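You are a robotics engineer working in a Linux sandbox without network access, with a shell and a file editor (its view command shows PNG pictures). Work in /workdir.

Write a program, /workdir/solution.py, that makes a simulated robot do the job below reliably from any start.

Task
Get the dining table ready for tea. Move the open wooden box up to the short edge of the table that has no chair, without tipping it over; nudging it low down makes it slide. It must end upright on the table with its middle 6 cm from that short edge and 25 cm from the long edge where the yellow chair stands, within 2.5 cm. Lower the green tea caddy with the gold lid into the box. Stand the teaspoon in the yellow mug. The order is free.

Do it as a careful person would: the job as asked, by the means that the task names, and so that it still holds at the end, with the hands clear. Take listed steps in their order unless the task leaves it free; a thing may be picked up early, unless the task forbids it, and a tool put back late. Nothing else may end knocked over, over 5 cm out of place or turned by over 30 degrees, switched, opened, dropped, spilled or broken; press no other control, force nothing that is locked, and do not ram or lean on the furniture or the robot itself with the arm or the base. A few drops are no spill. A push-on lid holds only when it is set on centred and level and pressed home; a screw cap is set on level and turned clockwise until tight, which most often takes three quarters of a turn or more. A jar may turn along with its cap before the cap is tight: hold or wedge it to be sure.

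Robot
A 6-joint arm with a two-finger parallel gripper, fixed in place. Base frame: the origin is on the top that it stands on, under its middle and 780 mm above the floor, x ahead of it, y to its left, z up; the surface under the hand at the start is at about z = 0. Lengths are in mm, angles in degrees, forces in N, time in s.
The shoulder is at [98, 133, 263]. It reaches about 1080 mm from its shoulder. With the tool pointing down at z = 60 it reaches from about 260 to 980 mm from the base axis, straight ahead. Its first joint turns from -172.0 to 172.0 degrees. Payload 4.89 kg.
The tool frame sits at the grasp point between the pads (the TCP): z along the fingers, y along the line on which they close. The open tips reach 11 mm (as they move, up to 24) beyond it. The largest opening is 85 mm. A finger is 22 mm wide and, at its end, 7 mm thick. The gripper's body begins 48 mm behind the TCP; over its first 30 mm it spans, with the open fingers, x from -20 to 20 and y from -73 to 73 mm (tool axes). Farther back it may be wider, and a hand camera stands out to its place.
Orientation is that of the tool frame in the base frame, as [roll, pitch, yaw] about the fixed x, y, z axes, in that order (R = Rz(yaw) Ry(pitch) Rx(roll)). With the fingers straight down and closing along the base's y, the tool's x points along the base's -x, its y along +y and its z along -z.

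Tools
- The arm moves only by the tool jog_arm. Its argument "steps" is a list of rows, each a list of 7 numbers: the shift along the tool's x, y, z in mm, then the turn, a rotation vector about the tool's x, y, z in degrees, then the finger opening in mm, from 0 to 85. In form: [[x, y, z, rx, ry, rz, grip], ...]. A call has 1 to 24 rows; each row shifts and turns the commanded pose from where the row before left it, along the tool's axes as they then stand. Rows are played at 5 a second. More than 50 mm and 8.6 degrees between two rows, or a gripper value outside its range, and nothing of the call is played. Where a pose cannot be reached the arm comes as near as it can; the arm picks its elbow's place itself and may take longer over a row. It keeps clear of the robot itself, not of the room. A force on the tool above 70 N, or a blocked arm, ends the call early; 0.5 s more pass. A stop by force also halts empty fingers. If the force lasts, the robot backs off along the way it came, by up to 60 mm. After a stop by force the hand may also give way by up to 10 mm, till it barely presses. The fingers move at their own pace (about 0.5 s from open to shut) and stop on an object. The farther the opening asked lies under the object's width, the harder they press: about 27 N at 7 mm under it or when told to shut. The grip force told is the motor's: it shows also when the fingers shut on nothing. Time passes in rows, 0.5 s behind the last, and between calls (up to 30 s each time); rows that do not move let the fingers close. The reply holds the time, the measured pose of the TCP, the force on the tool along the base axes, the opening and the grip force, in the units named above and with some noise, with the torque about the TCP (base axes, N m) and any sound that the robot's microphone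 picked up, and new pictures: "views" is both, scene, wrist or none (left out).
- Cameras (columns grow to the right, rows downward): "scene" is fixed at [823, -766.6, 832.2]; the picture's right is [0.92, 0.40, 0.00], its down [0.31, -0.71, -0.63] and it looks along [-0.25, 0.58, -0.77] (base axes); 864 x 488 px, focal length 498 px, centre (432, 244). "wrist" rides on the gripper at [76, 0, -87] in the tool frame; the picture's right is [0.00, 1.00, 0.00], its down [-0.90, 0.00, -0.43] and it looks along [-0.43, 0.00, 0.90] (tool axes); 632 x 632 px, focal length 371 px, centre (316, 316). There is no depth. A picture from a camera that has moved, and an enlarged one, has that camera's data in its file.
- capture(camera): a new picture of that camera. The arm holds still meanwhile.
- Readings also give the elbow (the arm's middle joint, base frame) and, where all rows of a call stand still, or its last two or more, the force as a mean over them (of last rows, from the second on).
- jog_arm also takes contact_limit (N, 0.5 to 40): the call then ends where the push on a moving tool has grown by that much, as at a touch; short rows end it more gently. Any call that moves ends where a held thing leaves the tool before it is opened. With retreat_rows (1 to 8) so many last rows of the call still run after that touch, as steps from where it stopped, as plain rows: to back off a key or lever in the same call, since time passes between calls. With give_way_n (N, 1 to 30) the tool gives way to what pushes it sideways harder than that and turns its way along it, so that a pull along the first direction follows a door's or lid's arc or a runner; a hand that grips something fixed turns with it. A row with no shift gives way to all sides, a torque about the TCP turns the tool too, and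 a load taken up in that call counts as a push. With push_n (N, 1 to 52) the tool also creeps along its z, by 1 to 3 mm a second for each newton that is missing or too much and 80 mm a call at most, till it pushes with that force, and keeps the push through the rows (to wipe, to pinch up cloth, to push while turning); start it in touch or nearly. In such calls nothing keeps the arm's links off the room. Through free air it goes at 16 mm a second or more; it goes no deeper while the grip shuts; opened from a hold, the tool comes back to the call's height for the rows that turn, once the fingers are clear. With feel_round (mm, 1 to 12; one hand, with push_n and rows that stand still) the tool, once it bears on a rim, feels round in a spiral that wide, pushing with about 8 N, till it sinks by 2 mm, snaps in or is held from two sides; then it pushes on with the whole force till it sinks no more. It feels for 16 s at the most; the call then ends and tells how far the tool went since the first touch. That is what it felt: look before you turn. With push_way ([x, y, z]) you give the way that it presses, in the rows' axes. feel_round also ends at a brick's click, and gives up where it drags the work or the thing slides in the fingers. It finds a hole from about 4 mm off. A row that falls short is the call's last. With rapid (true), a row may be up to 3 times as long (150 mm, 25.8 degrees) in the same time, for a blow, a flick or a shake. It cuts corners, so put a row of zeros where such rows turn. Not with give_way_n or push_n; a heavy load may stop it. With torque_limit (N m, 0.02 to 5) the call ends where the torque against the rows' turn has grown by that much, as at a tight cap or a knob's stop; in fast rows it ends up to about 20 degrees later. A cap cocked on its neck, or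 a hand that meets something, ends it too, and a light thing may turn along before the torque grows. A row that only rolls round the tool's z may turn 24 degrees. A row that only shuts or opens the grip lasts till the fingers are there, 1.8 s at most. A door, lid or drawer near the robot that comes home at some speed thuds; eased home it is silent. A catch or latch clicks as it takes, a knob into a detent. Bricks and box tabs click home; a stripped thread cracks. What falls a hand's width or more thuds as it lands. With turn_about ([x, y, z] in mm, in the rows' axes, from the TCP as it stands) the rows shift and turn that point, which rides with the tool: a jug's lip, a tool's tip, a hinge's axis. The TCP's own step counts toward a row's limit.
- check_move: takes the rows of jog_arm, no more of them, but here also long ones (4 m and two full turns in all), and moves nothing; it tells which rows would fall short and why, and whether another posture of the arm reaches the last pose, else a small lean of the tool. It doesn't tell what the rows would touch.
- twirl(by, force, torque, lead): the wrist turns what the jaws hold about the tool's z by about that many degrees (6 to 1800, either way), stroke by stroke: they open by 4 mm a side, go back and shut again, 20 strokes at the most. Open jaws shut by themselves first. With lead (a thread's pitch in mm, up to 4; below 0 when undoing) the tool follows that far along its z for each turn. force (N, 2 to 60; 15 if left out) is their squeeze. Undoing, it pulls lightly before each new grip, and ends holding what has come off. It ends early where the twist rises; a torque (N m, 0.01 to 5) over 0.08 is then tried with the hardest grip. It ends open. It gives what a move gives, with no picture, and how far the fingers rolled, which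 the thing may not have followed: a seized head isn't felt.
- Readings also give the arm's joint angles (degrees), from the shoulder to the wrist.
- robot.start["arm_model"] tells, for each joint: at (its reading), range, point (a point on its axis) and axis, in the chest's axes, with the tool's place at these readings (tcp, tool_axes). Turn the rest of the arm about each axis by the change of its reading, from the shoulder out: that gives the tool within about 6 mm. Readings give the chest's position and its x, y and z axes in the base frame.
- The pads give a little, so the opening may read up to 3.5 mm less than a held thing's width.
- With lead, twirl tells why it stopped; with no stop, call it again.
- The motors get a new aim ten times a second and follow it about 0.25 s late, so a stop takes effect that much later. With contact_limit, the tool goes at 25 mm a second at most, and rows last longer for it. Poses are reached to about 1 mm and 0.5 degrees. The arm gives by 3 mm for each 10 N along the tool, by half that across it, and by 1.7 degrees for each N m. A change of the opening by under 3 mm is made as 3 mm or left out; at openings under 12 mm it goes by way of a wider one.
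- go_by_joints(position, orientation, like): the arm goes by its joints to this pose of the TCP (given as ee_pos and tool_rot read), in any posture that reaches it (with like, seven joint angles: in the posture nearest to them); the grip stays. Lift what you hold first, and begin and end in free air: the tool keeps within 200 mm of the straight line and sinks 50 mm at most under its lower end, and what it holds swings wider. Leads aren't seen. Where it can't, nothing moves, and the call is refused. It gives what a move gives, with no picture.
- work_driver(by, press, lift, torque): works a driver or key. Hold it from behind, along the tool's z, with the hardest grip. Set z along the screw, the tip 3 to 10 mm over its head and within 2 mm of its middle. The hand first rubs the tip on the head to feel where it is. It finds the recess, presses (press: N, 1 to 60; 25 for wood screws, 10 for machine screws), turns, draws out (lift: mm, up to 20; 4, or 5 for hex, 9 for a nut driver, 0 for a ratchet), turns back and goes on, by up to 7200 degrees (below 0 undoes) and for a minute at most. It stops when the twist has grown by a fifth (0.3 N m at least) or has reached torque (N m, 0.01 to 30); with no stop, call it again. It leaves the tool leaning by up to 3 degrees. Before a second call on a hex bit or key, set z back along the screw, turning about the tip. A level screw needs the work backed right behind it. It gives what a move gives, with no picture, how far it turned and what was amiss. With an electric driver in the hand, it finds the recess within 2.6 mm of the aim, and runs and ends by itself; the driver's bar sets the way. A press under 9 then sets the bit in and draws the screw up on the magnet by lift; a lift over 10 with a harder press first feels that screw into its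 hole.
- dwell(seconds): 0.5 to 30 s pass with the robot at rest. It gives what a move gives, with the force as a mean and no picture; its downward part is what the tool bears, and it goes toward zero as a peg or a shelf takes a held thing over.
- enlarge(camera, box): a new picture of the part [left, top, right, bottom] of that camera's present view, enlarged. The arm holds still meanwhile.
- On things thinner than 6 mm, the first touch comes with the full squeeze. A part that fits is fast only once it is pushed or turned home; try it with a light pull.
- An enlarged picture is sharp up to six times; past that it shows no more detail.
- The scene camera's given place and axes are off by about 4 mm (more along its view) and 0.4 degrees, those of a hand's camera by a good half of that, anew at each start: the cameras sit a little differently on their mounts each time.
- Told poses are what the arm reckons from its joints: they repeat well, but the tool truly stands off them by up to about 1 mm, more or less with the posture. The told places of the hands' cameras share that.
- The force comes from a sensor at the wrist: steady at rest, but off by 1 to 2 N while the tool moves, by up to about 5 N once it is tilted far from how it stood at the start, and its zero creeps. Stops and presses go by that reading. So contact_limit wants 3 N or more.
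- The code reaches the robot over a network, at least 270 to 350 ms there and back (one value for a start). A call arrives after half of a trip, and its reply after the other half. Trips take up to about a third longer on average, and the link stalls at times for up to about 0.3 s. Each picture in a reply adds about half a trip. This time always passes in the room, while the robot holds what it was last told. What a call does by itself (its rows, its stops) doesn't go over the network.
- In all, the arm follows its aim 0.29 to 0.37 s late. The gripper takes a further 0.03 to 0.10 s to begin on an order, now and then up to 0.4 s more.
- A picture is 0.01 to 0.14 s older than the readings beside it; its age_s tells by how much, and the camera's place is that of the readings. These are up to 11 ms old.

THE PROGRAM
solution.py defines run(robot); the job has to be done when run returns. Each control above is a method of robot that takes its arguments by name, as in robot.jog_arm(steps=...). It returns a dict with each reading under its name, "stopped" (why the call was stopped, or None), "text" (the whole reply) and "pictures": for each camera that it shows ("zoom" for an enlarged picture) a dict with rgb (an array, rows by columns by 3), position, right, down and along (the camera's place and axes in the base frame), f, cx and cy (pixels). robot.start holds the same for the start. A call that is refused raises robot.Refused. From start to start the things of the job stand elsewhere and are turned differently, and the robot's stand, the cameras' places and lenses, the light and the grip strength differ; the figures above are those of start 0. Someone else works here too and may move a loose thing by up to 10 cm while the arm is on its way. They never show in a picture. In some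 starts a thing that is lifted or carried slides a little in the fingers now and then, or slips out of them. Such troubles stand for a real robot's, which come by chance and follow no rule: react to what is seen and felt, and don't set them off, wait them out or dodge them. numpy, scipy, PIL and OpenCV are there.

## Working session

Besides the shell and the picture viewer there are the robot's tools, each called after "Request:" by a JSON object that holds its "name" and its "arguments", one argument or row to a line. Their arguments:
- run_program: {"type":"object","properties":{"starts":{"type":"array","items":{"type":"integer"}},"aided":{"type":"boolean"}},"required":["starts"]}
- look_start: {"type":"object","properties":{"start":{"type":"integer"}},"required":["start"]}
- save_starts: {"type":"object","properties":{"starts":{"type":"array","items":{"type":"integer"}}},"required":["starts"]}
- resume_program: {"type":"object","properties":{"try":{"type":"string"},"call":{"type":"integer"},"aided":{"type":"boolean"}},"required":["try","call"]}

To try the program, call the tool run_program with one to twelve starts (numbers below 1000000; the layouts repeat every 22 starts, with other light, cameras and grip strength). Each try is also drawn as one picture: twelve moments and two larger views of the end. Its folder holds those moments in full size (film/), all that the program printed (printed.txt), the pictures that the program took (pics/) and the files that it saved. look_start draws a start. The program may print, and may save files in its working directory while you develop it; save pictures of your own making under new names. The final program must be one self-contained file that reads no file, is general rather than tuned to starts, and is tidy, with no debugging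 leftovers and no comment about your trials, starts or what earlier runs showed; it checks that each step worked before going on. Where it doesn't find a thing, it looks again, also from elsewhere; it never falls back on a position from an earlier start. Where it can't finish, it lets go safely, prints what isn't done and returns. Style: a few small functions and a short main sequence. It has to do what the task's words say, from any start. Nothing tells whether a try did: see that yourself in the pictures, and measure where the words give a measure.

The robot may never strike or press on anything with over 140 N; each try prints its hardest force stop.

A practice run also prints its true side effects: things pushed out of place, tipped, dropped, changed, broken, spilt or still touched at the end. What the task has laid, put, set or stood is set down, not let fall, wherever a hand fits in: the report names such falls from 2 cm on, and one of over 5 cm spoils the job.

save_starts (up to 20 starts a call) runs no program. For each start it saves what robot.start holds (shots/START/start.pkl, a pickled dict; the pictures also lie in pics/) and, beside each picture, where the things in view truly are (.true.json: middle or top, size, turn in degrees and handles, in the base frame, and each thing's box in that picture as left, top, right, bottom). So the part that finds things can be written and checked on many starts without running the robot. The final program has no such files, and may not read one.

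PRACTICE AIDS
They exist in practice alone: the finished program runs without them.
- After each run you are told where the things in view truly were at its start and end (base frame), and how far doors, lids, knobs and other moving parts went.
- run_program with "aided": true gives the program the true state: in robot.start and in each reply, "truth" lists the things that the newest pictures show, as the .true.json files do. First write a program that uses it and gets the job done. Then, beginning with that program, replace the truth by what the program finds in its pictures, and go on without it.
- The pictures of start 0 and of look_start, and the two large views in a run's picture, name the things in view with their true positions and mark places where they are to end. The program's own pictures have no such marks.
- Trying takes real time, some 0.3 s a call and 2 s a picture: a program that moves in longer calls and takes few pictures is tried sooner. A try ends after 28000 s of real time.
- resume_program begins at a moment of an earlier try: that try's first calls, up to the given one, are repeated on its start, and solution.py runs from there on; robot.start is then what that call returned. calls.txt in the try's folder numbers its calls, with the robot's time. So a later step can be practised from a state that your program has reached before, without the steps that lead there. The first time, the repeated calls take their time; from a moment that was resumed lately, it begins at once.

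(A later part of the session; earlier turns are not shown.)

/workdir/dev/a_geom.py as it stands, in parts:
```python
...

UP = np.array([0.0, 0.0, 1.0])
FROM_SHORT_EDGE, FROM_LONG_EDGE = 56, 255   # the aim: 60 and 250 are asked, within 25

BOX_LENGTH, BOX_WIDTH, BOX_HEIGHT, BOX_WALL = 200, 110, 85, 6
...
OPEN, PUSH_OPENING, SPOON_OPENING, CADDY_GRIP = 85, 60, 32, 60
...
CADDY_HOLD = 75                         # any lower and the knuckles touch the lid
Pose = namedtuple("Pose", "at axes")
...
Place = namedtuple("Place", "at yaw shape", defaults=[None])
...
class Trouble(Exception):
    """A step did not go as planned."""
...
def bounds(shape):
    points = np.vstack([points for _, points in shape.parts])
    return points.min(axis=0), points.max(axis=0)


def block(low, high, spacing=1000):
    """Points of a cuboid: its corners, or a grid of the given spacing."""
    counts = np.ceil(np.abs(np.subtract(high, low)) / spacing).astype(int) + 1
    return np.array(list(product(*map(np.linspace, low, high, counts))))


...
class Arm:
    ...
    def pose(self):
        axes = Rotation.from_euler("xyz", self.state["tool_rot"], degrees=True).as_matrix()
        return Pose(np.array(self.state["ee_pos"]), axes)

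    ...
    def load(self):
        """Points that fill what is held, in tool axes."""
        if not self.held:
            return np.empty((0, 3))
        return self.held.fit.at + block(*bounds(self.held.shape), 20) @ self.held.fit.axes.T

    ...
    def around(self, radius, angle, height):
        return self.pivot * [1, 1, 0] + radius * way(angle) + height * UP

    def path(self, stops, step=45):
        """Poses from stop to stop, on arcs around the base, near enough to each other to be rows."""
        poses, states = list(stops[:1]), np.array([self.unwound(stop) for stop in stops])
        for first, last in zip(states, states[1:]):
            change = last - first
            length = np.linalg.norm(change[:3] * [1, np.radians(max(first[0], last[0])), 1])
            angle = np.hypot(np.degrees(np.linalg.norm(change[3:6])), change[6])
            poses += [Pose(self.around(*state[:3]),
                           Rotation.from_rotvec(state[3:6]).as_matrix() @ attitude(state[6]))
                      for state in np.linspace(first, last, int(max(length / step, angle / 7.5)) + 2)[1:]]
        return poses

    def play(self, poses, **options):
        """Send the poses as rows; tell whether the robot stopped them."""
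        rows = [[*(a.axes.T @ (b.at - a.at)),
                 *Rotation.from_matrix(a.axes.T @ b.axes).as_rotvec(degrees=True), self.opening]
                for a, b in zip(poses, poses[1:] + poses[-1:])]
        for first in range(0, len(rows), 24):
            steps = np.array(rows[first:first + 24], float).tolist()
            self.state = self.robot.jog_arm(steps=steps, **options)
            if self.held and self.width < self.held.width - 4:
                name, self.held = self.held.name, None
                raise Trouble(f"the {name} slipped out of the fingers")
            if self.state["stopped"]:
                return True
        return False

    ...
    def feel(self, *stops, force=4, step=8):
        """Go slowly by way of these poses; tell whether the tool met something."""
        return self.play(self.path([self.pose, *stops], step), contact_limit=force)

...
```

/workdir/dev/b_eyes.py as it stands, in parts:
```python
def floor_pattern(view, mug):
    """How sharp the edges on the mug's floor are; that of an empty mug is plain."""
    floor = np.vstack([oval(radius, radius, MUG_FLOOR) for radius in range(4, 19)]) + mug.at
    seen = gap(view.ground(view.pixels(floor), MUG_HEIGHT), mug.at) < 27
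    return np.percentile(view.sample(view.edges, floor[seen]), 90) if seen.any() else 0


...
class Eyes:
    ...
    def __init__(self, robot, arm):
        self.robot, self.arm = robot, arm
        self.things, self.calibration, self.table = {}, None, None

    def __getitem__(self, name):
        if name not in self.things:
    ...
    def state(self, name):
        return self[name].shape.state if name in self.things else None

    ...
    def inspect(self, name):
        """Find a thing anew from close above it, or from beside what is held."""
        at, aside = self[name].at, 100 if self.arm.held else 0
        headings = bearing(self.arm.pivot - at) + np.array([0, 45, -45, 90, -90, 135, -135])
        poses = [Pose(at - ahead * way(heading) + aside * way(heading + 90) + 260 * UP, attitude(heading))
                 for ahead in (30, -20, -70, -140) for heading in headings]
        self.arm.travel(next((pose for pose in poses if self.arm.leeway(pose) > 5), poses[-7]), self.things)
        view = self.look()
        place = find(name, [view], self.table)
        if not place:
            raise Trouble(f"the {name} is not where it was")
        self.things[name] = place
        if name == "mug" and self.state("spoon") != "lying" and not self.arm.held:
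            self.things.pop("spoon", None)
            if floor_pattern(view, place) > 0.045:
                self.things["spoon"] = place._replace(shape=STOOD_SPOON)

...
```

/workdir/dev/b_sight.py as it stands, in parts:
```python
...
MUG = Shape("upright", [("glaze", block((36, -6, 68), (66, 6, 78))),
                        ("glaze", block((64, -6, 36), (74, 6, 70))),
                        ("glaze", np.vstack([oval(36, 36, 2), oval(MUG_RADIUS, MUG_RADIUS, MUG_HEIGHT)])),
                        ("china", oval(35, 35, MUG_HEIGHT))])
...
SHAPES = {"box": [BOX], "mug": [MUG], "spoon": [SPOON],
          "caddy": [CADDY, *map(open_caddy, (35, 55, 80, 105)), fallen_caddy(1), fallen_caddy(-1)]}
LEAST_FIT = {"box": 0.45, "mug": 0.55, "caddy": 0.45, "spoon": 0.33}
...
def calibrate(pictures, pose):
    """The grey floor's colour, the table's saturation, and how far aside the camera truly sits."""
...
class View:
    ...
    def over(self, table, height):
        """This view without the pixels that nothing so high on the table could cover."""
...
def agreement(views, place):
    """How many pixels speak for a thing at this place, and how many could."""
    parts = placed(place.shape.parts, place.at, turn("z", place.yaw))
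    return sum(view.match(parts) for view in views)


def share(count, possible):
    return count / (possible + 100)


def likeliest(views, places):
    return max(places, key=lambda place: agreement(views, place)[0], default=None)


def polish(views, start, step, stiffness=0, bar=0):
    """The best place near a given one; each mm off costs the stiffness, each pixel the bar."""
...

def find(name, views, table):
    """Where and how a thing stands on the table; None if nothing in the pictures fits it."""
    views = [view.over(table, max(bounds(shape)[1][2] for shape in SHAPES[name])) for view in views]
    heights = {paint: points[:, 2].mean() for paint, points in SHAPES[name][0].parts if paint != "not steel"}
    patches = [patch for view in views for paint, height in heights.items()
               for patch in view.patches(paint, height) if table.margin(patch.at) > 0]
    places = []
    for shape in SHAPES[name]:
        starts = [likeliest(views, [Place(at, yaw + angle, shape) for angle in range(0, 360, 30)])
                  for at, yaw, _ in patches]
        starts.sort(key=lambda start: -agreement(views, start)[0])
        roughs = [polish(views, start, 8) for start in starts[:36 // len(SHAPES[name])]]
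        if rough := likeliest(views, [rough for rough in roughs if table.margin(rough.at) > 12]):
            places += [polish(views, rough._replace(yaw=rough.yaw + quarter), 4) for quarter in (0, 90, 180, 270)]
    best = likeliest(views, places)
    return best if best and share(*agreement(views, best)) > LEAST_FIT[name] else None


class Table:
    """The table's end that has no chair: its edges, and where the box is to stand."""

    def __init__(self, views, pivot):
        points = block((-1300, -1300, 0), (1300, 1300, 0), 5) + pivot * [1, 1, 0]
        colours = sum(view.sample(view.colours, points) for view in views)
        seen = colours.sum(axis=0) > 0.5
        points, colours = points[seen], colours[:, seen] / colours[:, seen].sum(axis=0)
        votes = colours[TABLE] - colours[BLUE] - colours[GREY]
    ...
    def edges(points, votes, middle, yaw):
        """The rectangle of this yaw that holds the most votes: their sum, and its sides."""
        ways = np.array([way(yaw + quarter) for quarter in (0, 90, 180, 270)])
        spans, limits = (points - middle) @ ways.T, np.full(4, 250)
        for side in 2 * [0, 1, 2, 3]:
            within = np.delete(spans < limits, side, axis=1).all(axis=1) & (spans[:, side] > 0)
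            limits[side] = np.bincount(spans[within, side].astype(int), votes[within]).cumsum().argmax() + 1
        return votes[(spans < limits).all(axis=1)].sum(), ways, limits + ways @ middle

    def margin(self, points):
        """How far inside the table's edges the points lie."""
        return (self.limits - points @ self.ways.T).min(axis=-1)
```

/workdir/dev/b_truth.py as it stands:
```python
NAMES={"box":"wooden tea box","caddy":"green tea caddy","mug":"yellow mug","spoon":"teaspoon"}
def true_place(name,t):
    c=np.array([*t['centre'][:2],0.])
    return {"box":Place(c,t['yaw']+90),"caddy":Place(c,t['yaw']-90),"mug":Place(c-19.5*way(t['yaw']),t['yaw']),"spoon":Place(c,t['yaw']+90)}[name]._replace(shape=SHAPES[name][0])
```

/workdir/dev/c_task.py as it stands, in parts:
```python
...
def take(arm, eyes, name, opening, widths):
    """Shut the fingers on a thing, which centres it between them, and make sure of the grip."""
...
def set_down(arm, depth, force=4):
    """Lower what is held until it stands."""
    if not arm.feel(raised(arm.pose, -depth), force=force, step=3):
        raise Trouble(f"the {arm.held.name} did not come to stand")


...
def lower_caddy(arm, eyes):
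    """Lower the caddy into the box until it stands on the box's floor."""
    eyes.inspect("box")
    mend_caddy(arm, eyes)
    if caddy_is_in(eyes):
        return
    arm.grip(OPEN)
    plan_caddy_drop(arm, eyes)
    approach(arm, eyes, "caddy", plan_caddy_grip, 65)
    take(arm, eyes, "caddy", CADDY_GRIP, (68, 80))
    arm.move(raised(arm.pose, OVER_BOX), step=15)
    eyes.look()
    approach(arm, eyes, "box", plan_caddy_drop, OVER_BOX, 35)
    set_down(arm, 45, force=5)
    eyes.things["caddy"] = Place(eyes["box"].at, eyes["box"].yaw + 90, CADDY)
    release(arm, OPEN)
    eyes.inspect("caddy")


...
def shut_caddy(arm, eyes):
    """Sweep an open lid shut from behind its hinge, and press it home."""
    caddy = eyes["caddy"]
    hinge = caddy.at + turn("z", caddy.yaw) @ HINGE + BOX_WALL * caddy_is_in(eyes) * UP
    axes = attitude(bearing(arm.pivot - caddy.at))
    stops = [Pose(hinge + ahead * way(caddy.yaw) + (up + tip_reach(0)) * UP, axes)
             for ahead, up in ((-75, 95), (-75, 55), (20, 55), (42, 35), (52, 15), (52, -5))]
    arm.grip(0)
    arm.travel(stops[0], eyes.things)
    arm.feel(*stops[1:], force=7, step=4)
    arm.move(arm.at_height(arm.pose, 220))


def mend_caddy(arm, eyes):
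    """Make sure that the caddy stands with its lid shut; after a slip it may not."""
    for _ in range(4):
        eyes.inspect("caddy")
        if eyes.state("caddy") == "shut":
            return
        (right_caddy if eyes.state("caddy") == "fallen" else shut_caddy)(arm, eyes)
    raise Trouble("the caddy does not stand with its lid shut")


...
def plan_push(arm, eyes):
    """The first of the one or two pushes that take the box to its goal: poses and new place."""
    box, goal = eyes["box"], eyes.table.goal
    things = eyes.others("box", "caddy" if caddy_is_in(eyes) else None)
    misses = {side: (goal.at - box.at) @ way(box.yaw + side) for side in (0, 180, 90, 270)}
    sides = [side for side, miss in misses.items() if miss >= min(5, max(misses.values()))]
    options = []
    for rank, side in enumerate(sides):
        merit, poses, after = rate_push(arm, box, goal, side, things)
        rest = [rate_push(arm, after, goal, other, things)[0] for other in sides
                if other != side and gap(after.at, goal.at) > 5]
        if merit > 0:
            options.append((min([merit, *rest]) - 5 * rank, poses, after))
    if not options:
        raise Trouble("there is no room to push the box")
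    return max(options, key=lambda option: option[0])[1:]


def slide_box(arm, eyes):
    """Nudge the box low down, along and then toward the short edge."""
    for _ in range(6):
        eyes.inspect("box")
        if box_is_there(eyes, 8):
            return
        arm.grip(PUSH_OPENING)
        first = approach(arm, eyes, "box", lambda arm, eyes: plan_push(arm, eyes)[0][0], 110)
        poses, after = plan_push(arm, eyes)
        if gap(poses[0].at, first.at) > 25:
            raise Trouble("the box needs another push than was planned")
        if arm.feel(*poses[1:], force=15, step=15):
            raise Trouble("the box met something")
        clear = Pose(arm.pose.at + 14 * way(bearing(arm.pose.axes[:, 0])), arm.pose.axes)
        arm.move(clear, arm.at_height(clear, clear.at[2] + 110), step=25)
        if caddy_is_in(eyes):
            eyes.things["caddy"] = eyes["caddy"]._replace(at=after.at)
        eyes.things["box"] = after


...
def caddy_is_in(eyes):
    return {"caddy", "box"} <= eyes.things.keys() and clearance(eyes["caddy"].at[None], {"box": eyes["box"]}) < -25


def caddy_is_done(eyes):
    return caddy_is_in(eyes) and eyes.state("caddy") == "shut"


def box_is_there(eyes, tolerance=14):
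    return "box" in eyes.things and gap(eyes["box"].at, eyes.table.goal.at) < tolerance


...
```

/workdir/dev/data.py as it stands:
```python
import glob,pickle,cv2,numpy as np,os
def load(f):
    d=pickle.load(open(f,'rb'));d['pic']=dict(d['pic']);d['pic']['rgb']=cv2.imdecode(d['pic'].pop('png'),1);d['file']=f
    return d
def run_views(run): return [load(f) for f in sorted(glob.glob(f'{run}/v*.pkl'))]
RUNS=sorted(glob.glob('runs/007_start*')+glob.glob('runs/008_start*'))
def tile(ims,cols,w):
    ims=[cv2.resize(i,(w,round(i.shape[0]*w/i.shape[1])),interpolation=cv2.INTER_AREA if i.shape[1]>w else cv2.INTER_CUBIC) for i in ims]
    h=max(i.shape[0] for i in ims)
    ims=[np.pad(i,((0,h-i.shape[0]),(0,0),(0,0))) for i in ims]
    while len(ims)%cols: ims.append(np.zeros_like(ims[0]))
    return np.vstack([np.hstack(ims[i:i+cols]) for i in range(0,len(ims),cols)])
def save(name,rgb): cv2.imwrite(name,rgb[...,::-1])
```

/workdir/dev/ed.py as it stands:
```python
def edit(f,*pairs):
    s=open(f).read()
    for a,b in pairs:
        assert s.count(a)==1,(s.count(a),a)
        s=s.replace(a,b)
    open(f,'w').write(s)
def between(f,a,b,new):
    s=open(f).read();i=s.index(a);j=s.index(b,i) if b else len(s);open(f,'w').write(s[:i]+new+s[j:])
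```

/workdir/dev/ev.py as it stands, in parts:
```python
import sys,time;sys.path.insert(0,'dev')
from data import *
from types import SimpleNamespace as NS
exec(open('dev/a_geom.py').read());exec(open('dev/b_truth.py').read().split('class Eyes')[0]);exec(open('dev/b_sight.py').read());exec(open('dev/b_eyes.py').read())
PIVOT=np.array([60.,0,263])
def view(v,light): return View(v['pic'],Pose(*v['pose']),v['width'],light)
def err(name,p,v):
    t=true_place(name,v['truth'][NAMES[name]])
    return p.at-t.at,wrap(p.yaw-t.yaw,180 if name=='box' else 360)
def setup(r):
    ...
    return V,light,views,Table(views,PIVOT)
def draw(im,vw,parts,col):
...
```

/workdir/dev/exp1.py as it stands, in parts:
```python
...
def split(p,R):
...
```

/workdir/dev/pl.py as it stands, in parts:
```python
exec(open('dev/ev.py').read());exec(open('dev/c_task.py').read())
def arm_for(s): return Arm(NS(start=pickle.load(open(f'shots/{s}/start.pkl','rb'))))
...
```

```bash
cd /workdir && python3 - <<'EOF'
exec(open('dev/ed.py').read())
between('dev/b_sight.py','def find(name','class Table','''def around(views, place, reach):
    """The likeliest of the places at any yaw on a coarse grid around a given one."""
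    shifts = block((-reach, -reach, 0), (reach, reach, 0), 20)
    return likeliest(views, [Place(place.at + shift, place.yaw + angle, place.shape)
                             for shift in shifts for angle in range(0, 360, 30)])


def find(name, views, table, hints=()):
    """Where and how a thing stands on the table; None if nothing in the pictures fits it."""
    views = [view.over(table, max(bounds(shape)[1][2] for shape in SHAPES[name])) for view in views]
    patches = [patch for view in views for paint, points in dict(SHAPES[name][0].parts).items()
               for patch in view.patches(paint, points[:, 2].mean())
               if paint != "not steel" and table.margin(patch.at) > 0]
    places = []
    for shape in SHAPES[name]:
        starts = [around(views, start._replace(shape=shape), 0) for start in [*hints, *patches]]
        starts.sort(key=lambda start: -agreement(views, start)[0])
        roughs = [polish(views, start, 8) for start in starts[:36 // len(SHAPES[name])]]
        if rough := likeliest(views, [rough for rough in roughs if table.margin(rough.at) > 12]):
            rough = polish(views, around(views, rough, 40), 8)
            places += [polish(views, rough._replace(yaw=rough.yaw + quarter), 4) for quarter in QUARTERS]
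    best = likeliest(views, places)
    return best if best and share(*agreement(views, best)) > LEAST_FIT[name] else None


''')
edit('dev/b_sight.py',('def around(views','def roam(views'),('[around(views, start','[roam(views, start'),('polish(views, around(views','polish(views, roam(views'),
 ('for quarter in (0, 90, 180, 270)])','for quarter in QUARTERS])'),
 ('''    patches = [patch for view in views for paint, points in dict(SHAPES[name][0].parts).items()
               for patch in view.patches(paint, points[:, 2].mean())
               if paint != "not steel" and table.margin(patch.at) > 0]
''','''    heights = {paint: points[:, 2].mean() for paint, points in SHAPES[name][0].parts if paint != "not steel"}
    patches = [patch for view in views for paint, height in heights.items()
               for patch in view.patches(paint, height) if table.margin(patch.at) > 0]
'''))
edit('dev/a_geom.py',('UP = np.array([0.0, 0.0, 1.0])\n','UP = np.array([0.0, 0.0, 1.0])\nQUARTERS = (0, 90, 180, 270)\n'))
edit('dev/b_eyes.py',('place = find(name, [view], self.table)\n        if not','place = find(name, [view], self.table, [self[name]])\n        if not'))
edit('dev/c_task.py',('for side in (0, 180, 90, 270)}','for side in (0, 180, 90, 270)}'))
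EOF
cat > /tmp/t.py <<'EOF'
exec(open('dev/ev.py').read())
import sys
for r in sorted(glob.glob(sys.argv[1])):
    if not glob.glob(r+'/v05.pkl'): continue
    V,light,views,table=setup(r); out=[]
    t0=time.time()
    for name in SHAPES:
        p=find(name,views,table); e=err(name,p,V[4]); out.append(f"{name} {np.linalg.norm(e[0][:2]):.0f}/{e[1]:.0f}")
    out.append(f'{time.time()-t0:.1f}s |')
    for i,v in enumerate(V):
        if v['tag'].startswith('inspect') and not v['held']:
            name=v['tag'].split()[1]; p=find(name,[view(v,light)],table)
            if p is None: out.append(f'v{i+1} {name} None'); continue
            e=err(name,p,v)
            if np.linalg.norm(e[0][:2])>8 or (name=='box' and abs(e[1])>3): out.append(f"v{i+1} {name} {np.linalg.norm(e[0][:2]):.0f}/{e[1]:.0f} {p.shape.state}")
    print(r,*out,flush=True)
EOF
python3 /tmp/t.py 'runs/026_start4[0-4]' & python3 /tmp/t.py 'runs/026_start4[5-9]'; wait
```

```text
runs/026_start40 box 7/-0 mug 8/0 spoon 5/0 caddy 4/-0 13.6s |
runs/026_start45 box 5/-0 mug 4/-2 spoon 4/-0 caddy 5/0 12.5s |
runs/026_start41 box 5/-1 mug 5/-2 spoon 5/-0 caddy 4/-0 11.0s |
runs/026_start46 box 3/-1 mug 1/-1 spoon 3/-0 caddy 2/0 11.6s |
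runs/026_start42 box 6/-0 mug 5/1 spoon 4/-0 caddy 7/-0 8.8s |
runs/026_start47 box 5/0 mug 3/1 spoon 4/-1 caddy 4/-0 6.2s |
runs/026_start43 box 2/1 mug 3/0 spoon 3/0 caddy 1/1 9.4s |
runs/026_start48 box 2/0 mug 3/1 spoon 1/1 caddy 1/3 8.3s |
runs/026_start44 box 3/0 mug 2/1 spoon 1/-0 caddy 1/2 11.4s |
runs/026_start49 box 3/0 mug 4/1 spoon 4/-0 caddy 3/-0 9.4s |
```

```bash
cd /workdir && python3 - <<'EOF'
exec(open('dev/ed.py').read())
edit('dev/b_sight.py',('    best = likeliest(views, places)\n','    best = likeliest(views, [place for place in places if table.margin(place.at) > 12])\n'))
edit('dev/a_geom.py',('56, 255 ','56, 258 '),
('angle = np.hypot(np.degrees(np.linalg.norm(change[3:6])), change[6])','angle = np.degrees(np.linalg.norm(change[3:6])) + abs(change[6])'),('angle / 7.5','angle / 8'),
('''            self.state = self.robot.jog_arm(steps=steps, **options)
''','''            try:
                self.state = self.robot.jog_arm(steps=steps, **options)
            except self.robot.Refused as refusal:
                raise Trouble(f"a move was refused ({refusal})") from refusal
'''))
edit('dev/b_eyes.py',('''        self.things, self.calibration, self.table = {}, None, None
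''','''        self.things, self.calibration, self.table = {}, None, None
        self.lid_in_doubt = False   # a slip can leave the caddy's lid ajar by less than shows
'''))
edit('dev/c_task.py',('''    take(arm, eyes, "caddy", CADDY_GRIP, (68, 80))
''','''    take(arm, eyes, "caddy", CADDY_GRIP, (68, 80))
    eyes.lid_in_doubt = True
'''),('''    set_down(arm, 45, force=5)
''','''    set_down(arm, 45, force=5)
    eyes.lid_in_doubt = arm.pose.at[2] > CADDY_HOLD + BOX_WALL + 15
'''),('''    arm.feel(*stops[1:], force=7, step=4)
''','''    arm.feel(*stops[1:], force=7, step=4)
    eyes.lid_in_doubt = arm.pose.at[2] > stops[-2].at[2]
'''),('''        if eyes.state("caddy") == "shut":
            return
''','''        if caddy_is_shut(eyes):
            return
'''),('''def caddy_is_done(eyes):
    return caddy_is_in(eyes) and eyes.state("caddy") == "shut"
''','''def caddy_is_shut(eyes):
    return eyes.state("caddy") == "shut" and not eyes.lid_in_doubt


def caddy_is_done(eyes):
    return caddy_is_in(eyes) and caddy_is_shut(eyes)
'''),('box_is_there(eyes, 8)','box_is_there(eyes, 6)'))
EOF
sh build.sh dev/z_log.py; grep -h -B1 -A1 "feel True" runs/026*/log.txt | grep -A1 "stayed True" | grep "w7[56]" | awk '{print $4,$5,$6,$7}' | tr '\n' ';'
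```

```text
1043 solution.py
[ 0.5 -0.3 11.;[ 0.2 -0.6 11.4];[ 0.2 -0.2 48.2];[ 0.3 0.3 15.;[1. 0.1 9.7] F[0.0,;[ 0. -0.1 9.8];[ 0.1 -0.4 11.1];[-0.4 0.6 10.6] F[-0.1,;[ 0.1 -0.5 10.3];[-0.1 0.1 10.1] F[-0.2,;[-0.4 0.3 11.7] F[0.8,;
```

Request:
{"name": "run_program", "arguments": {
  "starts": [50,52,53,54,55,56,57,58,59,60,61,62],
  "aided": true
}}

```text
start 50: the program ran to its end; ended at 334 s after 138 calls; force stops 0; side effects: none; picture: runs/028_start50/film.png
truly, at the start (base frame, mm): wooden tea box middle [493.0, -579.0, 43.0], turned -45.0 degrees; dining table top [364.0, 4.0, 0.0], turned -46.0 degrees; green tea caddy middle [311.0, -589.0, 48.0], turned 150.0 degrees; teaspoon middle [729.0, -425.0, 6.0], turned 94.0 degrees; yellow mug middle [883.0, -133.0, 46.0], turned -45.0 degrees; green tea caddy lid middle [311.0, -588.0, 100.0], turned to -0.0 degrees (shut 0.0, open 110.0)
truly, at the end (base frame, mm): wooden tea box middle [639.0, -619.0, 43.0], turned -46.0 degrees; dining table top [364.0, 4.0, 0.0], turned -46.0 degrees; green tea caddy middle [636.0, -619.0, 54.0], turned -136.0 degrees; teaspoon middle [887.0, -122.0, 64.0], turned 82.0 degrees; yellow mug middle [883.0, -133.0, 46.0], turned -45.0 degrees
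truly, parts that move: green tea caddy lid turns from 0 (shut) to 110 (open) degrees: -0 at the start, -0 to -0 on the way, -0 at the end
Trouble: the spoon is not where it was.
The table is ready for tea.

start 52: the program ran to its end; ended at 223 s after 93 calls; force stops 0; side effects: none; picture: runs/028_start52/film.png
truly, at the start (base frame, mm): wooden tea box middle [651.0, -325.0, 43.0], turned -45.0 degrees; dining table top [293.0, 74.0, 0.0], turned -46.0 degrees; green tea caddy middle [382.0, -376.0, 48.0], turned -102.0 degrees; teaspoon middle [963.0, -139.0, 6.0], turned -41.0 degrees; yellow mug middle [812.0, -62.0, 46.0], turned -45.0 degrees; green tea caddy lid middle [381.0, -376.0, 100.0], turned to -0.0 degrees (shut 0.0, open 110.0)
truly, at the end (base frame, mm): wooden tea box middle [573.0, -557.0, 43.0], turned -46.0 degrees; dining table top [293.0, 74.0, 0.0], turned -46.0 degrees; teaspoon middle [816.0, -49.0, 64.0], turned 83.0 degrees; yellow mug middle [812.0, -62.0, 46.0], turned -45.0 degrees
truly, parts that move: green tea caddy lid turns from 0 (shut) to 110 (open) degrees: -0 at the start, -0 to 0.7 on the way, -0 at the end
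The table is ready for tea.

start 53: the program ran to its end; ended at 191 s after 83 calls; force stops 0; side effects: none; picture: runs/028_start53/film.png
truly, at the start (base frame, mm): wooden tea box middle [524.0, -431.0, 43.0], turned -45.0 degrees; green tea caddy middle [394.0, -541.0, 48.0], turned -121.0 degrees; teaspoon middle [584.0, -164.0, 6.0], turned 20.0 degrees; yellow mug middle [883.0, -63.0, 46.0], turned -45.0 degrees; green tea caddy lid middle [393.0, -541.0, 100.0], turned to -0.0 degrees (shut 0.0, open 110.0)
truly, at the end (base frame, mm): wooden tea box middle [645.0, -553.0, 43.0], turned -46.0 degrees; green tea caddy middle [644.0, -552.0, 54.0], turned -136.0 degrees; teaspoon middle [882.0, -47.0, 63.0], turned 36.0 degrees; yellow mug middle [883.0, -63.0, 46.0], turned -45.0 degrees
truly, parts that move: green tea caddy lid turns from 0 (shut) to 110 (open) degrees: -0 at the start, -0 to 0.6 on the way, -0 at the end
The table is ready for tea.

start 54: the program ran to its end; ended at 235 s after 99 calls; force stops 0; side effects: none; picture: runs/028_start54/film.png
truly, at the start (base frame, mm): wooden tea box middle [687.0, -481.0, 43.0], turned -45.0 degrees; dining table top [329.0, 39.0, 0.0], turned -46.0 degrees; green tea caddy middle [306.0, -540.0, 48.0], turned 70.0 degrees; teaspoon middle [701.0, -275.0, 6.0], turned 103.0 degrees; yellow mug middle [848.0, -98.0, 46.0], turned -45.0 degrees; coaster middle [298.0, 19.0, 4.0], turned -45.0 degrees
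truly, at the end (base frame, mm): wooden tea box middle [610.0, -585.0, 43.0], turned -47.0 degrees; dining table top [329.0, 39.0, 0.0], turned -46.0 degrees; green tea caddy middle [612.0, -585.0, 54.0], turned 43.0 degrees; teaspoon middle [853.0, -84.0, 65.0], turned 84.0 degrees; yellow mug middle [848.0, -98.0, 46.0], turned -45.0 degrees
truly, parts that move: green tea caddy lid turns from 0 (shut) to 110 (open) degrees: -0 at the start, -0 to 0.3 on the way, -0 at the end
The table is ready for tea.

start 55: the program ran to its end; ended at 242 s after 93 calls; force stops 0; side effects: none; picture: runs/028_start55/film.png
truly, at the start (base frame, mm): wooden tea box middle [649.0, -273.0, 43.0], turned -45.0 degrees; dining table top [364.0, 74.0, 0.0], turned -47.0 degrees; green tea caddy middle [456.0, -292.0, 48.0], turned 116.0 degrees; teaspoon middle [793.0, -385.0, 6.0], turned -127.0 degrees; yellow mug middle [883.0, -63.0, 46.0], turned -45.0 degrees; green tea caddy lid middle [457.0, -292.0, 100.0], turned to -0.0 degrees (shut 0.0, open 110.0)
truly, at the end (base frame, mm): wooden tea box middle [641.0, -542.0, 43.0], turned -46.0 degrees; dining table top [364.0, 74.0, 0.0], turned -47.0 degrees; green tea caddy middle [642.0, -539.0, 54.0], turned 44.0 degrees; teaspoon middle [886.0, -51.0, 64.0], turned 68.0 degrees; yellow mug middle [883.0, -63.0, 46.0], turned -45.0 degrees
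truly, parts that move: green tea caddy lid turns from 0 (shut) to 110 (open) degrees: -0 at the start, -0 to 0.2 on the way, -0 at the end
The table is ready for tea.

start 56: the program ran to its end; ended at 246 s after 97 calls; force stops 0; side effects: none; picture: runs/028_start56/film.png
truly, at the start (base frame, mm): wooden tea box middle [697.0, -374.0, 43.0], turned -45.0 degrees; dining table top [329.0, 110.0, 0.0], turned -46.0 degrees; green tea caddy middle [393.0, -230.0, 48.0], turned -32.0 degrees; teaspoon middle [927.0, -167.0, 6.0], turned -102.0 degrees; yellow mug middle [848.0, -27.0, 46.0], turned -45.0 degrees; green tea caddy lid middle [392.0, -230.0, 100.0], turned to -0.0 degrees (shut 0.0, open 110.0); coaster middle [298.0, 90.0, 4.0], turned -45.0 degrees
truly, at the end (base frame, mm): wooden tea box middle [607.0, -512.0, 43.0], turned -47.0 degrees; dining table top [329.0, 110.0, 0.0], turned -46.0 degrees; green tea caddy middle [606.0, -508.0, 54.0], turned 43.0 degrees; teaspoon middle [842.0, -13.0, 59.0], turned 84.0 degrees; yellow mug middle [848.0, -27.0, 46.0], turned -45.0 degrees
truly, parts that move: green tea caddy lid turns from 0 (shut) to 110 (open) degrees: -0 at the start, -0 to 0.3 on the way, -0 at the end
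The table is ready for tea.

start 57: the program ran to its end; ended at 237 s after 99 calls; force stops 0; side effects: none; picture: runs/028_start57/film.png
truly, at the start (base frame, mm): wooden tea box middle [534.0, -590.0, 43.0], turned -45.0 degrees; dining table top [364.0, 74.0, 0.0], turned -46.0 degrees; green tea caddy middle [432.0, -499.0, 48.0], turned 124.0 degrees; teaspoon middle [645.0, -191.0, 6.0], turned 177.0 degrees; yellow mug middle [883.0, -62.0, 46.0], turned -45.0 degrees; green tea caddy lid middle [432.0, -499.0, 100.0], turned to -0.0 degrees (shut 0.0, open 110.0)
truly, at the end (base frame, mm): wooden tea box middle [644.0, -550.0, 43.0], turned -47.0 degrees; dining table top [364.0, 74.0, 0.0], turned -46.0 degrees; green tea caddy middle [645.0, -549.0, 54.0], turned -137.0 degrees; teaspoon middle [886.0, -52.0, 64.0], turned 81.0 degrees; yellow mug middle [883.0, -62.0, 46.0], turned -45.0 degrees
truly, parts that move: green tea caddy lid turns from 0 (shut) to 110 (open) degrees: -0 at the start, -0 to 0.1 on the way, -0 at the end
The table is ready for tea.

start 58: the program ran to its end; ended at 216 s after 91 calls; force stops 0; side effects: none; picture: runs/028_start58/film.png
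truly, at the start (base frame, mm): wooden tea box middle [536.0, -387.0, 43.0], turned -45.0 degrees; green tea caddy middle [490.0, -712.0, 48.0], turned -88.0 degrees; teaspoon middle [638.0, -122.0, 6.0], turned 59.0 degrees; yellow mug middle [883.0, -133.0, 46.0], turned -45.0 degrees; green tea caddy lid middle [490.0, -712.0, 100.0], turned to -0.0 degrees (shut 0.0, open 110.0)
truly, at the end (base frame, mm): wooden tea box middle [640.0, -620.0, 43.0], turned -47.0 degrees; green tea caddy middle [639.0, -618.0, 54.0], turned -138.0 degrees; teaspoon middle [885.0, -121.0, 64.0], turned 99.0 degrees; yellow mug middle [883.0, -133.0, 46.0], turned -45.0 degrees
truly, parts that move: green tea caddy lid turns from 0 (shut) to 110 (open) degrees: -0 at the start, -0 to 0.1 on the way, -0 at the end
The table is ready for tea.

start 59: the program ran to its end; ended at 753 s after 305 calls; force stops 0; side effects: water bottle tipped; water bottle was pushed out of place; picture: runs/028_start59/film.png
truly, at the start (base frame, mm): wooden tea box middle [539.0, -153.0, 43.0], turned -45.0 degrees; dining table top [329.0, 110.0, 0.0], turned -46.0 degrees; green tea caddy middle [292.0, -472.0, 48.0], turned -76.0 degrees; teaspoon middle [853.0, -306.0, 6.0], turned -49.0 degrees; yellow mug middle [848.0, -27.0, 46.0], turned -45.0 degrees; coaster middle [298.0, 90.0, 4.0], turned -45.0 degrees
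truly, at the end (base frame, mm): wooden tea box middle [609.0, -518.0, 43.0], turned -47.0 degrees; dining table top [329.0, 110.0, 0.0], turned -46.0 degrees; green tea caddy middle [611.0, -518.0, 54.0], turned -137.0 degrees; teaspoon middle [857.0, -14.0, 67.0], turned 78.0 degrees; yellow mug middle [848.0, -27.0, 46.0], turned -45.0 degrees
truly, parts that move: green tea caddy lid turns from 0 (shut) to 110 (open) degrees: -0 at the start, -0 to 35.3 on the way, -0 at the end
Trouble: the spoon slipped out of the fingers.
Trouble: the caddy slipped out of the fingers.
Trouble: there is no room to push the box.
Trouble: the caddy has slid in the fingers.
Trouble: the spoon is not where it was.
The table is ready for tea.

start 60: the program ran to its end; ended at 246 s after 101 calls; force stops 0; side effects: none; picture: runs/028_start60/film.png
truly, at the start (base frame, mm): wooden tea box middle [616.0, -399.0, 43.0], turned -45.0 degrees; dining table top [293.0, 4.0, 0.0], turned -46.0 degrees; green tea caddy middle [264.0, -613.0, 48.0], turned -159.0 degrees; teaspoon middle [551.0, -212.0, 6.0], turned 32.0 degrees; yellow mug middle [812.0, -133.0, 46.0], turned -45.0 degrees
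truly, at the end (base frame, mm): wooden tea box middle [569.0, -615.0, 43.0], turned -46.0 degrees; dining table top [293.0, 4.0, 0.0], turned -46.0 degrees; green tea caddy middle [570.0, -612.0, 54.0], turned -136.0 degrees; teaspoon middle [816.0, -120.0, 64.0], turned 83.0 degrees; yellow mug middle [812.0, -133.0, 46.0], turned -45.0 degrees
truly, parts that move: green tea caddy lid turns from 0 (shut) to 110 (open) degrees: -0 at the start, -0 to 0.2 on the way, -0 at the end
The table is ready for tea.

start 61: the program ran to its end; ended at 220 s after 91 calls; force stops 0; side effects: none; picture: runs/028_start61/film.png
truly, at the start (base frame, mm): wooden tea box middle [745.0, -408.0, 43.0], turned -45.0 degrees; dining table top [293.0, 74.0, 0.0], turned -46.0 degrees; green tea caddy middle [293.0, -566.0, 48.0], turned -118.0 degrees; teaspoon middle [512.0, -219.0, 6.0], turned 149.0 degrees; yellow mug middle [812.0, -62.0, 46.0], turned -45.0 degrees; coaster middle [262.0, 55.0, 4.0], turned -45.0 degrees
truly, at the end (base frame, mm): wooden tea box middle [572.0, -550.0, 43.0], turned -47.0 degrees; dining table top [293.0, 74.0, 0.0], turned -46.0 degrees; green tea caddy middle [572.0, -548.0, 54.0], turned -137.0 degrees; teaspoon middle [817.0, -49.0, 64.0], turned 85.0 degrees; yellow mug middle [812.0, -62.0, 46.0], turned -45.0 degrees
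truly, parts that move: green tea caddy lid turns from 0 (shut) to 110 (open) degrees: -0 at the start, -0 to 0.3 on the way, -0 at the end
The table is ready for tea.

start 62: the program ran to its end; ended at 242 s after 102 calls; force stops 0; side effects: none; picture: runs/028_start62/film.png
truly, at the start (base frame, mm): wooden tea box middle [555.0, -485.0, 43.0], turned -45.0 degrees; dining table top [364.0, 74.0, 0.0], turned -46.0 degrees; green tea caddy middle [447.0, -270.0, 48.0], turned 38.0 degrees; teaspoon middle [743.0, -284.0, 6.0], turned -142.0 degrees; yellow mug middle [883.0, -62.0, 46.0], turned -45.0 degrees; green tea caddy lid middle [448.0, -270.0, 100.0], turned to -0.0 degrees (shut 0.0, open 110.0)
truly, at the end (base frame, mm): wooden tea box middle [642.0, -547.0, 43.0], turned -46.0 degrees; dining table top [364.0, 74.0, 0.0], turned -46.0 degrees; green tea caddy middle [639.0, -544.0, 54.0], turned 44.0 degrees; teaspoon middle [890.0, -53.0, 66.0], turned 82.0 degrees; yellow mug middle [883.0, -62.0, 46.0], turned -45.0 degrees
truly, parts that move: green tea caddy lid turns from 0 (shut) to 110 (open) degrees: -0 at the start, -0 to 0.1 on the way, -0 at the end
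The table is ready for tea.
```

```bash
cd /workdir && cut -c1-170 runs/028_start59/log.txt | grep -v "stayed\|feel False" | sed -n 12,110p | cut -c1-150 | grep -v "find box\|find mug"; echo; cut -c1-170 runs/028_start50/log.txt | sed -n 6,24p
```

```text
    feel True left [-0.4 -0.1  6.2] F[-0.3, -0.1, 1.0] w32.0
== stand_spoon False
== let_go True
v09 survey<survey 68 [ 251 -526  521] 85.0 [teaspoon [850.0, -313.0, 6.0] y-50.0 t0]
v10 survey<survey 72 [ 518 -320  518] 85.0
v11 survey<survey 75 [619   0 521] 85.0
v12 survey<survey 79 [518 321 520] 85.0
v13 survey<survey 83 [250 526 520] 85.0
    find spoon [ 858.1 -312.5] 40.4 lying 0.58
    find caddy [ 295.1 -477.7] -164.0 shut 0.82
== survey True
v14 inspect box<lower_caddy 94 [ 578 -161  260] 85.0
v15 inspect caddy<lower_caddy 99 [ 308 -505  260] 85.0
    find caddy [ 295. -477.] -165.9 shut 0.92
v18 lower_caddy<lower_caddy 116 [ 284 -475  179] 75.2 [caddy [291.0, -473.0, 152.0] y-76.0 t0] [lid [291.0, -474.0, 205.0] yNone tNone]
   !! heard: thud [ 492. -282.  183.] [-180.    0.   94.] [-48.  13.   0. 117. 130.  90.  37.] aim [ 546. -151.  186.] [ 0.  0. -1.] [-0.71  0.71  0. 
== lower_caddy False
== let_go True
v19 survey<survey 128 [ 251 -526  520] 85.3 [caddy [347.0, -296.0, 37.0] y-6.0 t89]
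v20 survey<survey 132 [ 519 -321  520] 85.3
v21 survey<survey 135 [619   0 519] 85.3
v22 survey<survey 139 [518 321 519] 85.3
v23 survey<survey 142 [251 526 519] 85.3
    find spoon [ 858.  -312.3] 40.7 lying 0.5
    find caddy [ 349.1 -298.6] 173.7 fallen 0.85
== survey True
v24 inspect box<slide_box 155 [ 576 -163  259] 85.3 [lid [295.0, -291.0, 38.0] yNone tNone]
== slide_box False
== let_go True
v25 survey<survey 166 [ 250 -526  520] 85.3
v26 survey<survey 170 [ 518 -320  521] 85.3
v27 survey<survey 174 [619   0 519] 85.3
v28 survey<survey 177 [518 321 520] 85.3
v29 survey<survey 181 [252 526 519] 85.3
    find spoon [ 857.7 -312.2] 42.0 lying 0.47
    find caddy [ 349.1 -298.3] 173.1 fallen 0.86
== survey True
v30 survey<survey 190 [252 526 520] 85.3
v31 survey<survey 194 [518 321 520] 85.3
v32 survey<survey 197 [620   0 520] 85.3
v33 survey<survey 201 [ 518 -321  519] 85.3
v34 survey<survey 204 [ 251 -526  519] 85.3
    find spoon [ 858.6 -312.3] 40.4 lying 0.55
    find caddy [ 349.1 -298.3] 173.4 fallen 0.85
== survey True
v35 inspect mug<stand_spoon 219 [875 -16 263] 85.3
v38 inspect spoon<stand_spoon 246 [ 876 -304  260] 32.4
    find spoon [ 888.7 -241.4] 39.2 lying 0.75
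    feel True left [0.3 0.1 6. ] F[0.2, -1.0, 1.2] w32.4
    feel True left [ 0.7  0.4 19.1] F[-1.2, -0.3, 1.2] w10.4
v43 inspect mug<stand_spoon 296 [871 -14 260] 32.4 [teaspoon [857.0, -14.0, 67.0] y78.0 t68]
    floor_pattern 0.085
== stand_spoon True
v44 inspect box<lower_caddy 300 [ 576 -162  261] 32.4
v45 inspect caddy<lower_caddy 304 [ 370 -320  259] 32.4
    find caddy [ 347.  -297.6] 174.2 fallen 0.95
v47 inspect caddy<lower_caddy 315 [ 368 -319  260] 85.3
    find caddy [ 346.7 -297.8] 174.7 fallen 0.95
v50 inspect caddy<lower_caddy 332 [ 367 -320  260] 85.3
    find caddy [ 346.7 -297.4] 174.4 fallen 0.94
    feel True left [-0.8  0.2 13.4] F[0.1, -1.5, 1.9] w72.0
v53 inspect caddy<lower_caddy 369 [ 361 -370  260] 85.3 [caddy [341.0, -347.0, 48.0] y-150.0 t0] [lid [341.0, -346.0, 100.0] yNone tNone]
    find caddy [ 345.8 -350.5] 120.1 shut 0.91
    feel True left [ 1.   0.2 14. ] F[0.3, -0.1, 1.0] w0.0
v54 inspect caddy<lower_caddy 392 [ 365 -373  260] 0.0
    find caddy [ 345.9 -350.4] 120.0 shut 0.92
v57 lower_caddy<lower_caddy 409 [ 346 -350  179] 75.6 [caddy [363.0, -378.0, 117.0] y-150.0 t37] [lid [343.0, -346.0, 182.0] yNone tNone]
== lower_caddy False
    feel True left [ 0.4  0.  61.9] F[-0.8, -0.1, -2.1] w75.6
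== land_caddy True
   !! heard: click [ 357. -368.  107.] [180.   0. 120.] [-68.  17.   0. 127. 145.  90.  -8.] aim [ 356. -368.  107.] [ 0.01  0.   -1.  ] [-0.5   0.86 
== let_go True
v58 survey<survey 430 [ 253 -526  520] 85.3 [caddy [360.0, -377.0, 48.0] y-152.0 t0]
v59 survey<survey 434 [ 518 -320  521] 85.3
v60 survey<survey 437 [620  -1 520] 85.3
v61 survey<survey 441 [517 321 520] 85.3
v62 survey<survey 445 [252 526 520] 85.3
    find spoon None None
    find caddy [ 366.8 -380.6] 117.7 shut 0.84
v63 inspect mug<survey 459 [874 -12 262] 85.3
    floor_pattern 0.085
== survey True

    find mug [ 868.2 -120.2] -178.7 upright 0.89
    find spoon [ 726.3 -424. ] -176.0 lying 0.74
    find caddy [ 307.2 -589. ] 59.7 shut 0.79
    find box [ 490.2 -577. ] 44.9 upright 0.92
== survey True
v06 inspect mug<stand_spoon 32 [ 898 -125  261] 85.1
    find mug [ 867.5 -118.2] -45.9 upright 0.97
v07 stayed spoon<stand_spoon 38 [ 769 -422  135] 32.0
    stayed True [ 727.1 -424.3] -175.6 lying
    feel False left [-0.5  0.3 -0.3] F[-0.1, -0.6, -0.2] w32.0
v08 stayed spoon<stand_spoon 46 [ 769 -421   39] 32.0 [teaspoon [743.0, -366.0, 6.0] y61.0 t0]
    stayed False [ 727.1 -424.3] -175.6 lying
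v09 inspect spoon<stand_spoon 52 [ 753 -440  260] 32.0
    find spoon [ 741.6 -364.8] 151.2 lying 0.88
v10 stayed spoon<stand_spoon 55 [ 776 -383  134] 32.0
    stayed True [ 741.  -364.4] 151.1 lying
    feel False left [-0.3 -0.6 -0.2] F[0.4, -0.7, 0.4] w32.0
v11 stayed spoon<stand_spoon 62 [ 778 -386   39] 32.0
    stayed True [ 741.1 -364.4] 150.9 lying
```

View /workdir/runs/028_start59/film.png

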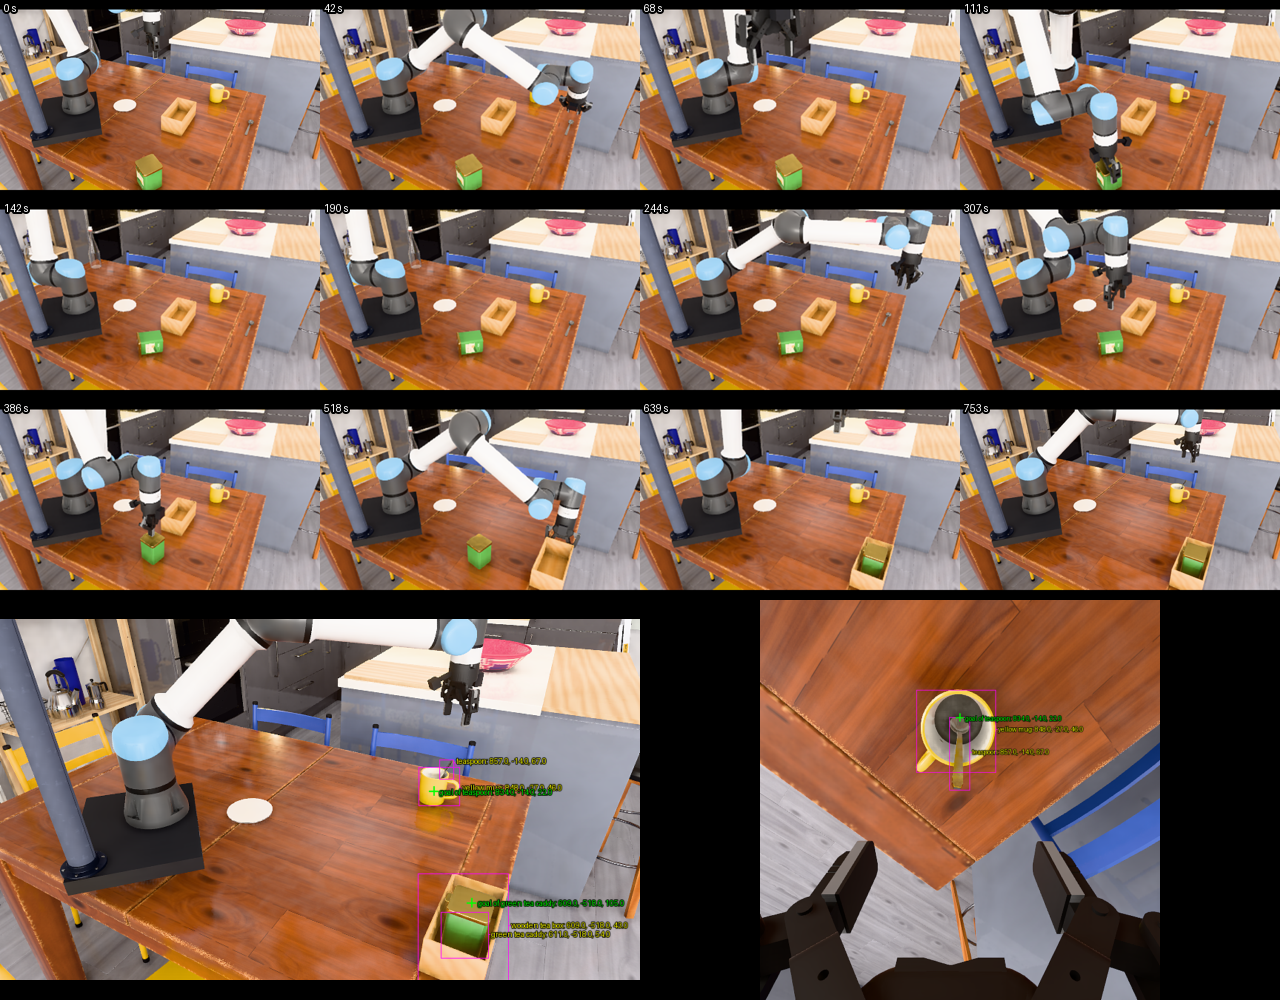

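```bash
cd /workdir && for s in 59 50; do cut -c1-150 runs/028_start$s/log.txt | grep -n -A7 "find spoon" | grep -v "survey<survey\|find box\|find mug\|find caddy\|^--" | tail -22; echo; done; grep -h "find spoon \[" runs/02[1-8]*/log.txt | awk '{print $NF}' | sort -n | head -20 | tr '\n' ' '
```

```text
150-v63 inspect mug<survey 459 [874 -12 262] 85.3
152-    floor_pattern 0.085
153-== survey True
178:    find spoon None None
182-v76 inspect mug<survey 559 [873 -12 260] 85.3
184-    floor_pattern 0.060
185-== survey True
213:    find spoon [132.8 871.5] 75.1 lying 0.15
217-== survey True
218-v91 inspect mug<stand_spoon 663 [872 -14 258] 85.3
220-   !! heard: thud [116. 824. 138.] [-180.  -30.   63.] [  79.   48.    0.   82.  159.   98. -166.] aim [120. 826. 135.] [ 0.23  0.45 -0.87] [0.39 0.77
225:    find spoon None None
226-== stand_spoon False
227-== let_go True
233:    find spoon None None
237-v99 inspect mug<survey 717 [875 -16 263] 85.0
239-    floor_pattern 0.084
240-== survey True
246:    find spoon None None
250-v105 inspect mug<survey 753 [874 -15 262] 85.0
252-    floor_pattern 0.057
253-== survey True

25-    feel True left [0.4 0.1 6.1] F[0.1, -0.5, 0.5] w32.0
26-v12 stayed mug<stand_spoon 75 [ 872 -119  231] 10.6 [teaspoon [878.0, -120.0, 187.0] y82.0 t70]
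80:    find spoon [381.3  35.3] -82.1 lying 0.47
83-== survey True
84-v35 inspect mug<stand_spoon 232 [ 899 -123  260] 85.1
86-v36 stayed spoon<stand_spoon 240 [374  81 137] 32.3
87-    stayed False [381.3  35.3] -82.1 lying
89:    find spoon [ 851.2 -327.2] -46.3 lying 0.53
90-v38 stayed spoon<stand_spoon 252 [ 819 -294  135] 32.3
91-    stayed False [ 851.2 -327.2] -46.3 lying
92-v39 inspect spoon<stand_spoon 258 [ 879 -316  261] 32.3
93:    find spoon None None
94-== stand_spoon False
95-== let_go True
102:    find spoon None None
105-v45 inspect mug<survey 297 [ 896 -127  262] 85.1
107-    floor_pattern 0.089
108-== survey True
115:    find spoon None None
118-v51 inspect mug<survey 334 [ 898 -121  260] 85.1
120-    floor_pattern 0.085
121-== survey True

0.15 0.47 0.47 0.49 0.5 0.5 0.5 0.51 0.51 0.53 0.53 0.53 0.55 0.56 0.56 0.56 0.56 0.57 0.57 0.58 
```

```bash
cd /workdir && cat > /tmp/t.py <<'EOF'
exec(open('dev/ev.py').read())
import sys
res={0:[],1:[]}
for r in sorted(glob.glob('runs/01[5-7]_*')+glob.glob('runs/02[168]_*')):
    if not glob.glob(r+'/v05.pkl'): continue
    fs=sorted(glob.glob(r+'/v*.pkl'),key=lambda f:int(f.split('/v')[-1][:-4])); V=[load(f) for f in fs[:5]]
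    light=calibrate([v['pic'] for v in V],Pose(*V[4]['pose']))
    for f in fs:
        v=pickle.load(open(f,'rb'))
        if v['tag']=='inspect mug' and not v['held']:
            v=load(f); vw=view(v,light); t=true_place('mug',v['truth'][NAMES['mug']])._replace(shape=MUG); p=polish([vw],t,4)
            sp=v['truth'].get(NAMES['spoon']); inm=int(sp is not None and sp['centre'][2]>40 and sp['centre'][2]<80)
            res[inm].append((round(float(floor_pattern(vw,p)),3),f[5:]))
for k in res: res[k].sort(); print(k,len(res[k]),res[k][:6] if k else res[k][-6:], np.median([a for a,_ in res[k]]))
EOF
python3 /tmp/t.py
```

```text
Traceback (most recent call last):
  File "/tmp/t.py", line 10, in <module>
    if v['tag']=='inspect mug' and not v['held']:
                                       ~^^^^^^^^
KeyError: 'held'
```

```bash
cd /workdir && sed -i "s/not v\['held'\]/v['width']>25/" /tmp/t.py && python3 /tmp/t.py
```

```text
0 78 [(0.03, '017_start7/v98.pkl'), (0.031, '017_start7/v134.pkl'), (0.031, '017_start7/v142.pkl'), (0.031, '017_start7/v156.pkl'), (0.033, '017_start7/v148.pkl'), (0.036, '017_start7/v11.pkl')] 0.017
1 94 [(0.054, '028_start52/v32.pkl'), (0.056, '028_start59/v105.pkl'), (0.058, '028_start52/v11.pkl'), (0.06, '028_start59/v91.pkl'), (0.063, '021_start20/v32.pkl'), (0.063, '026_start42/v11.pkl')] 0.09
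```

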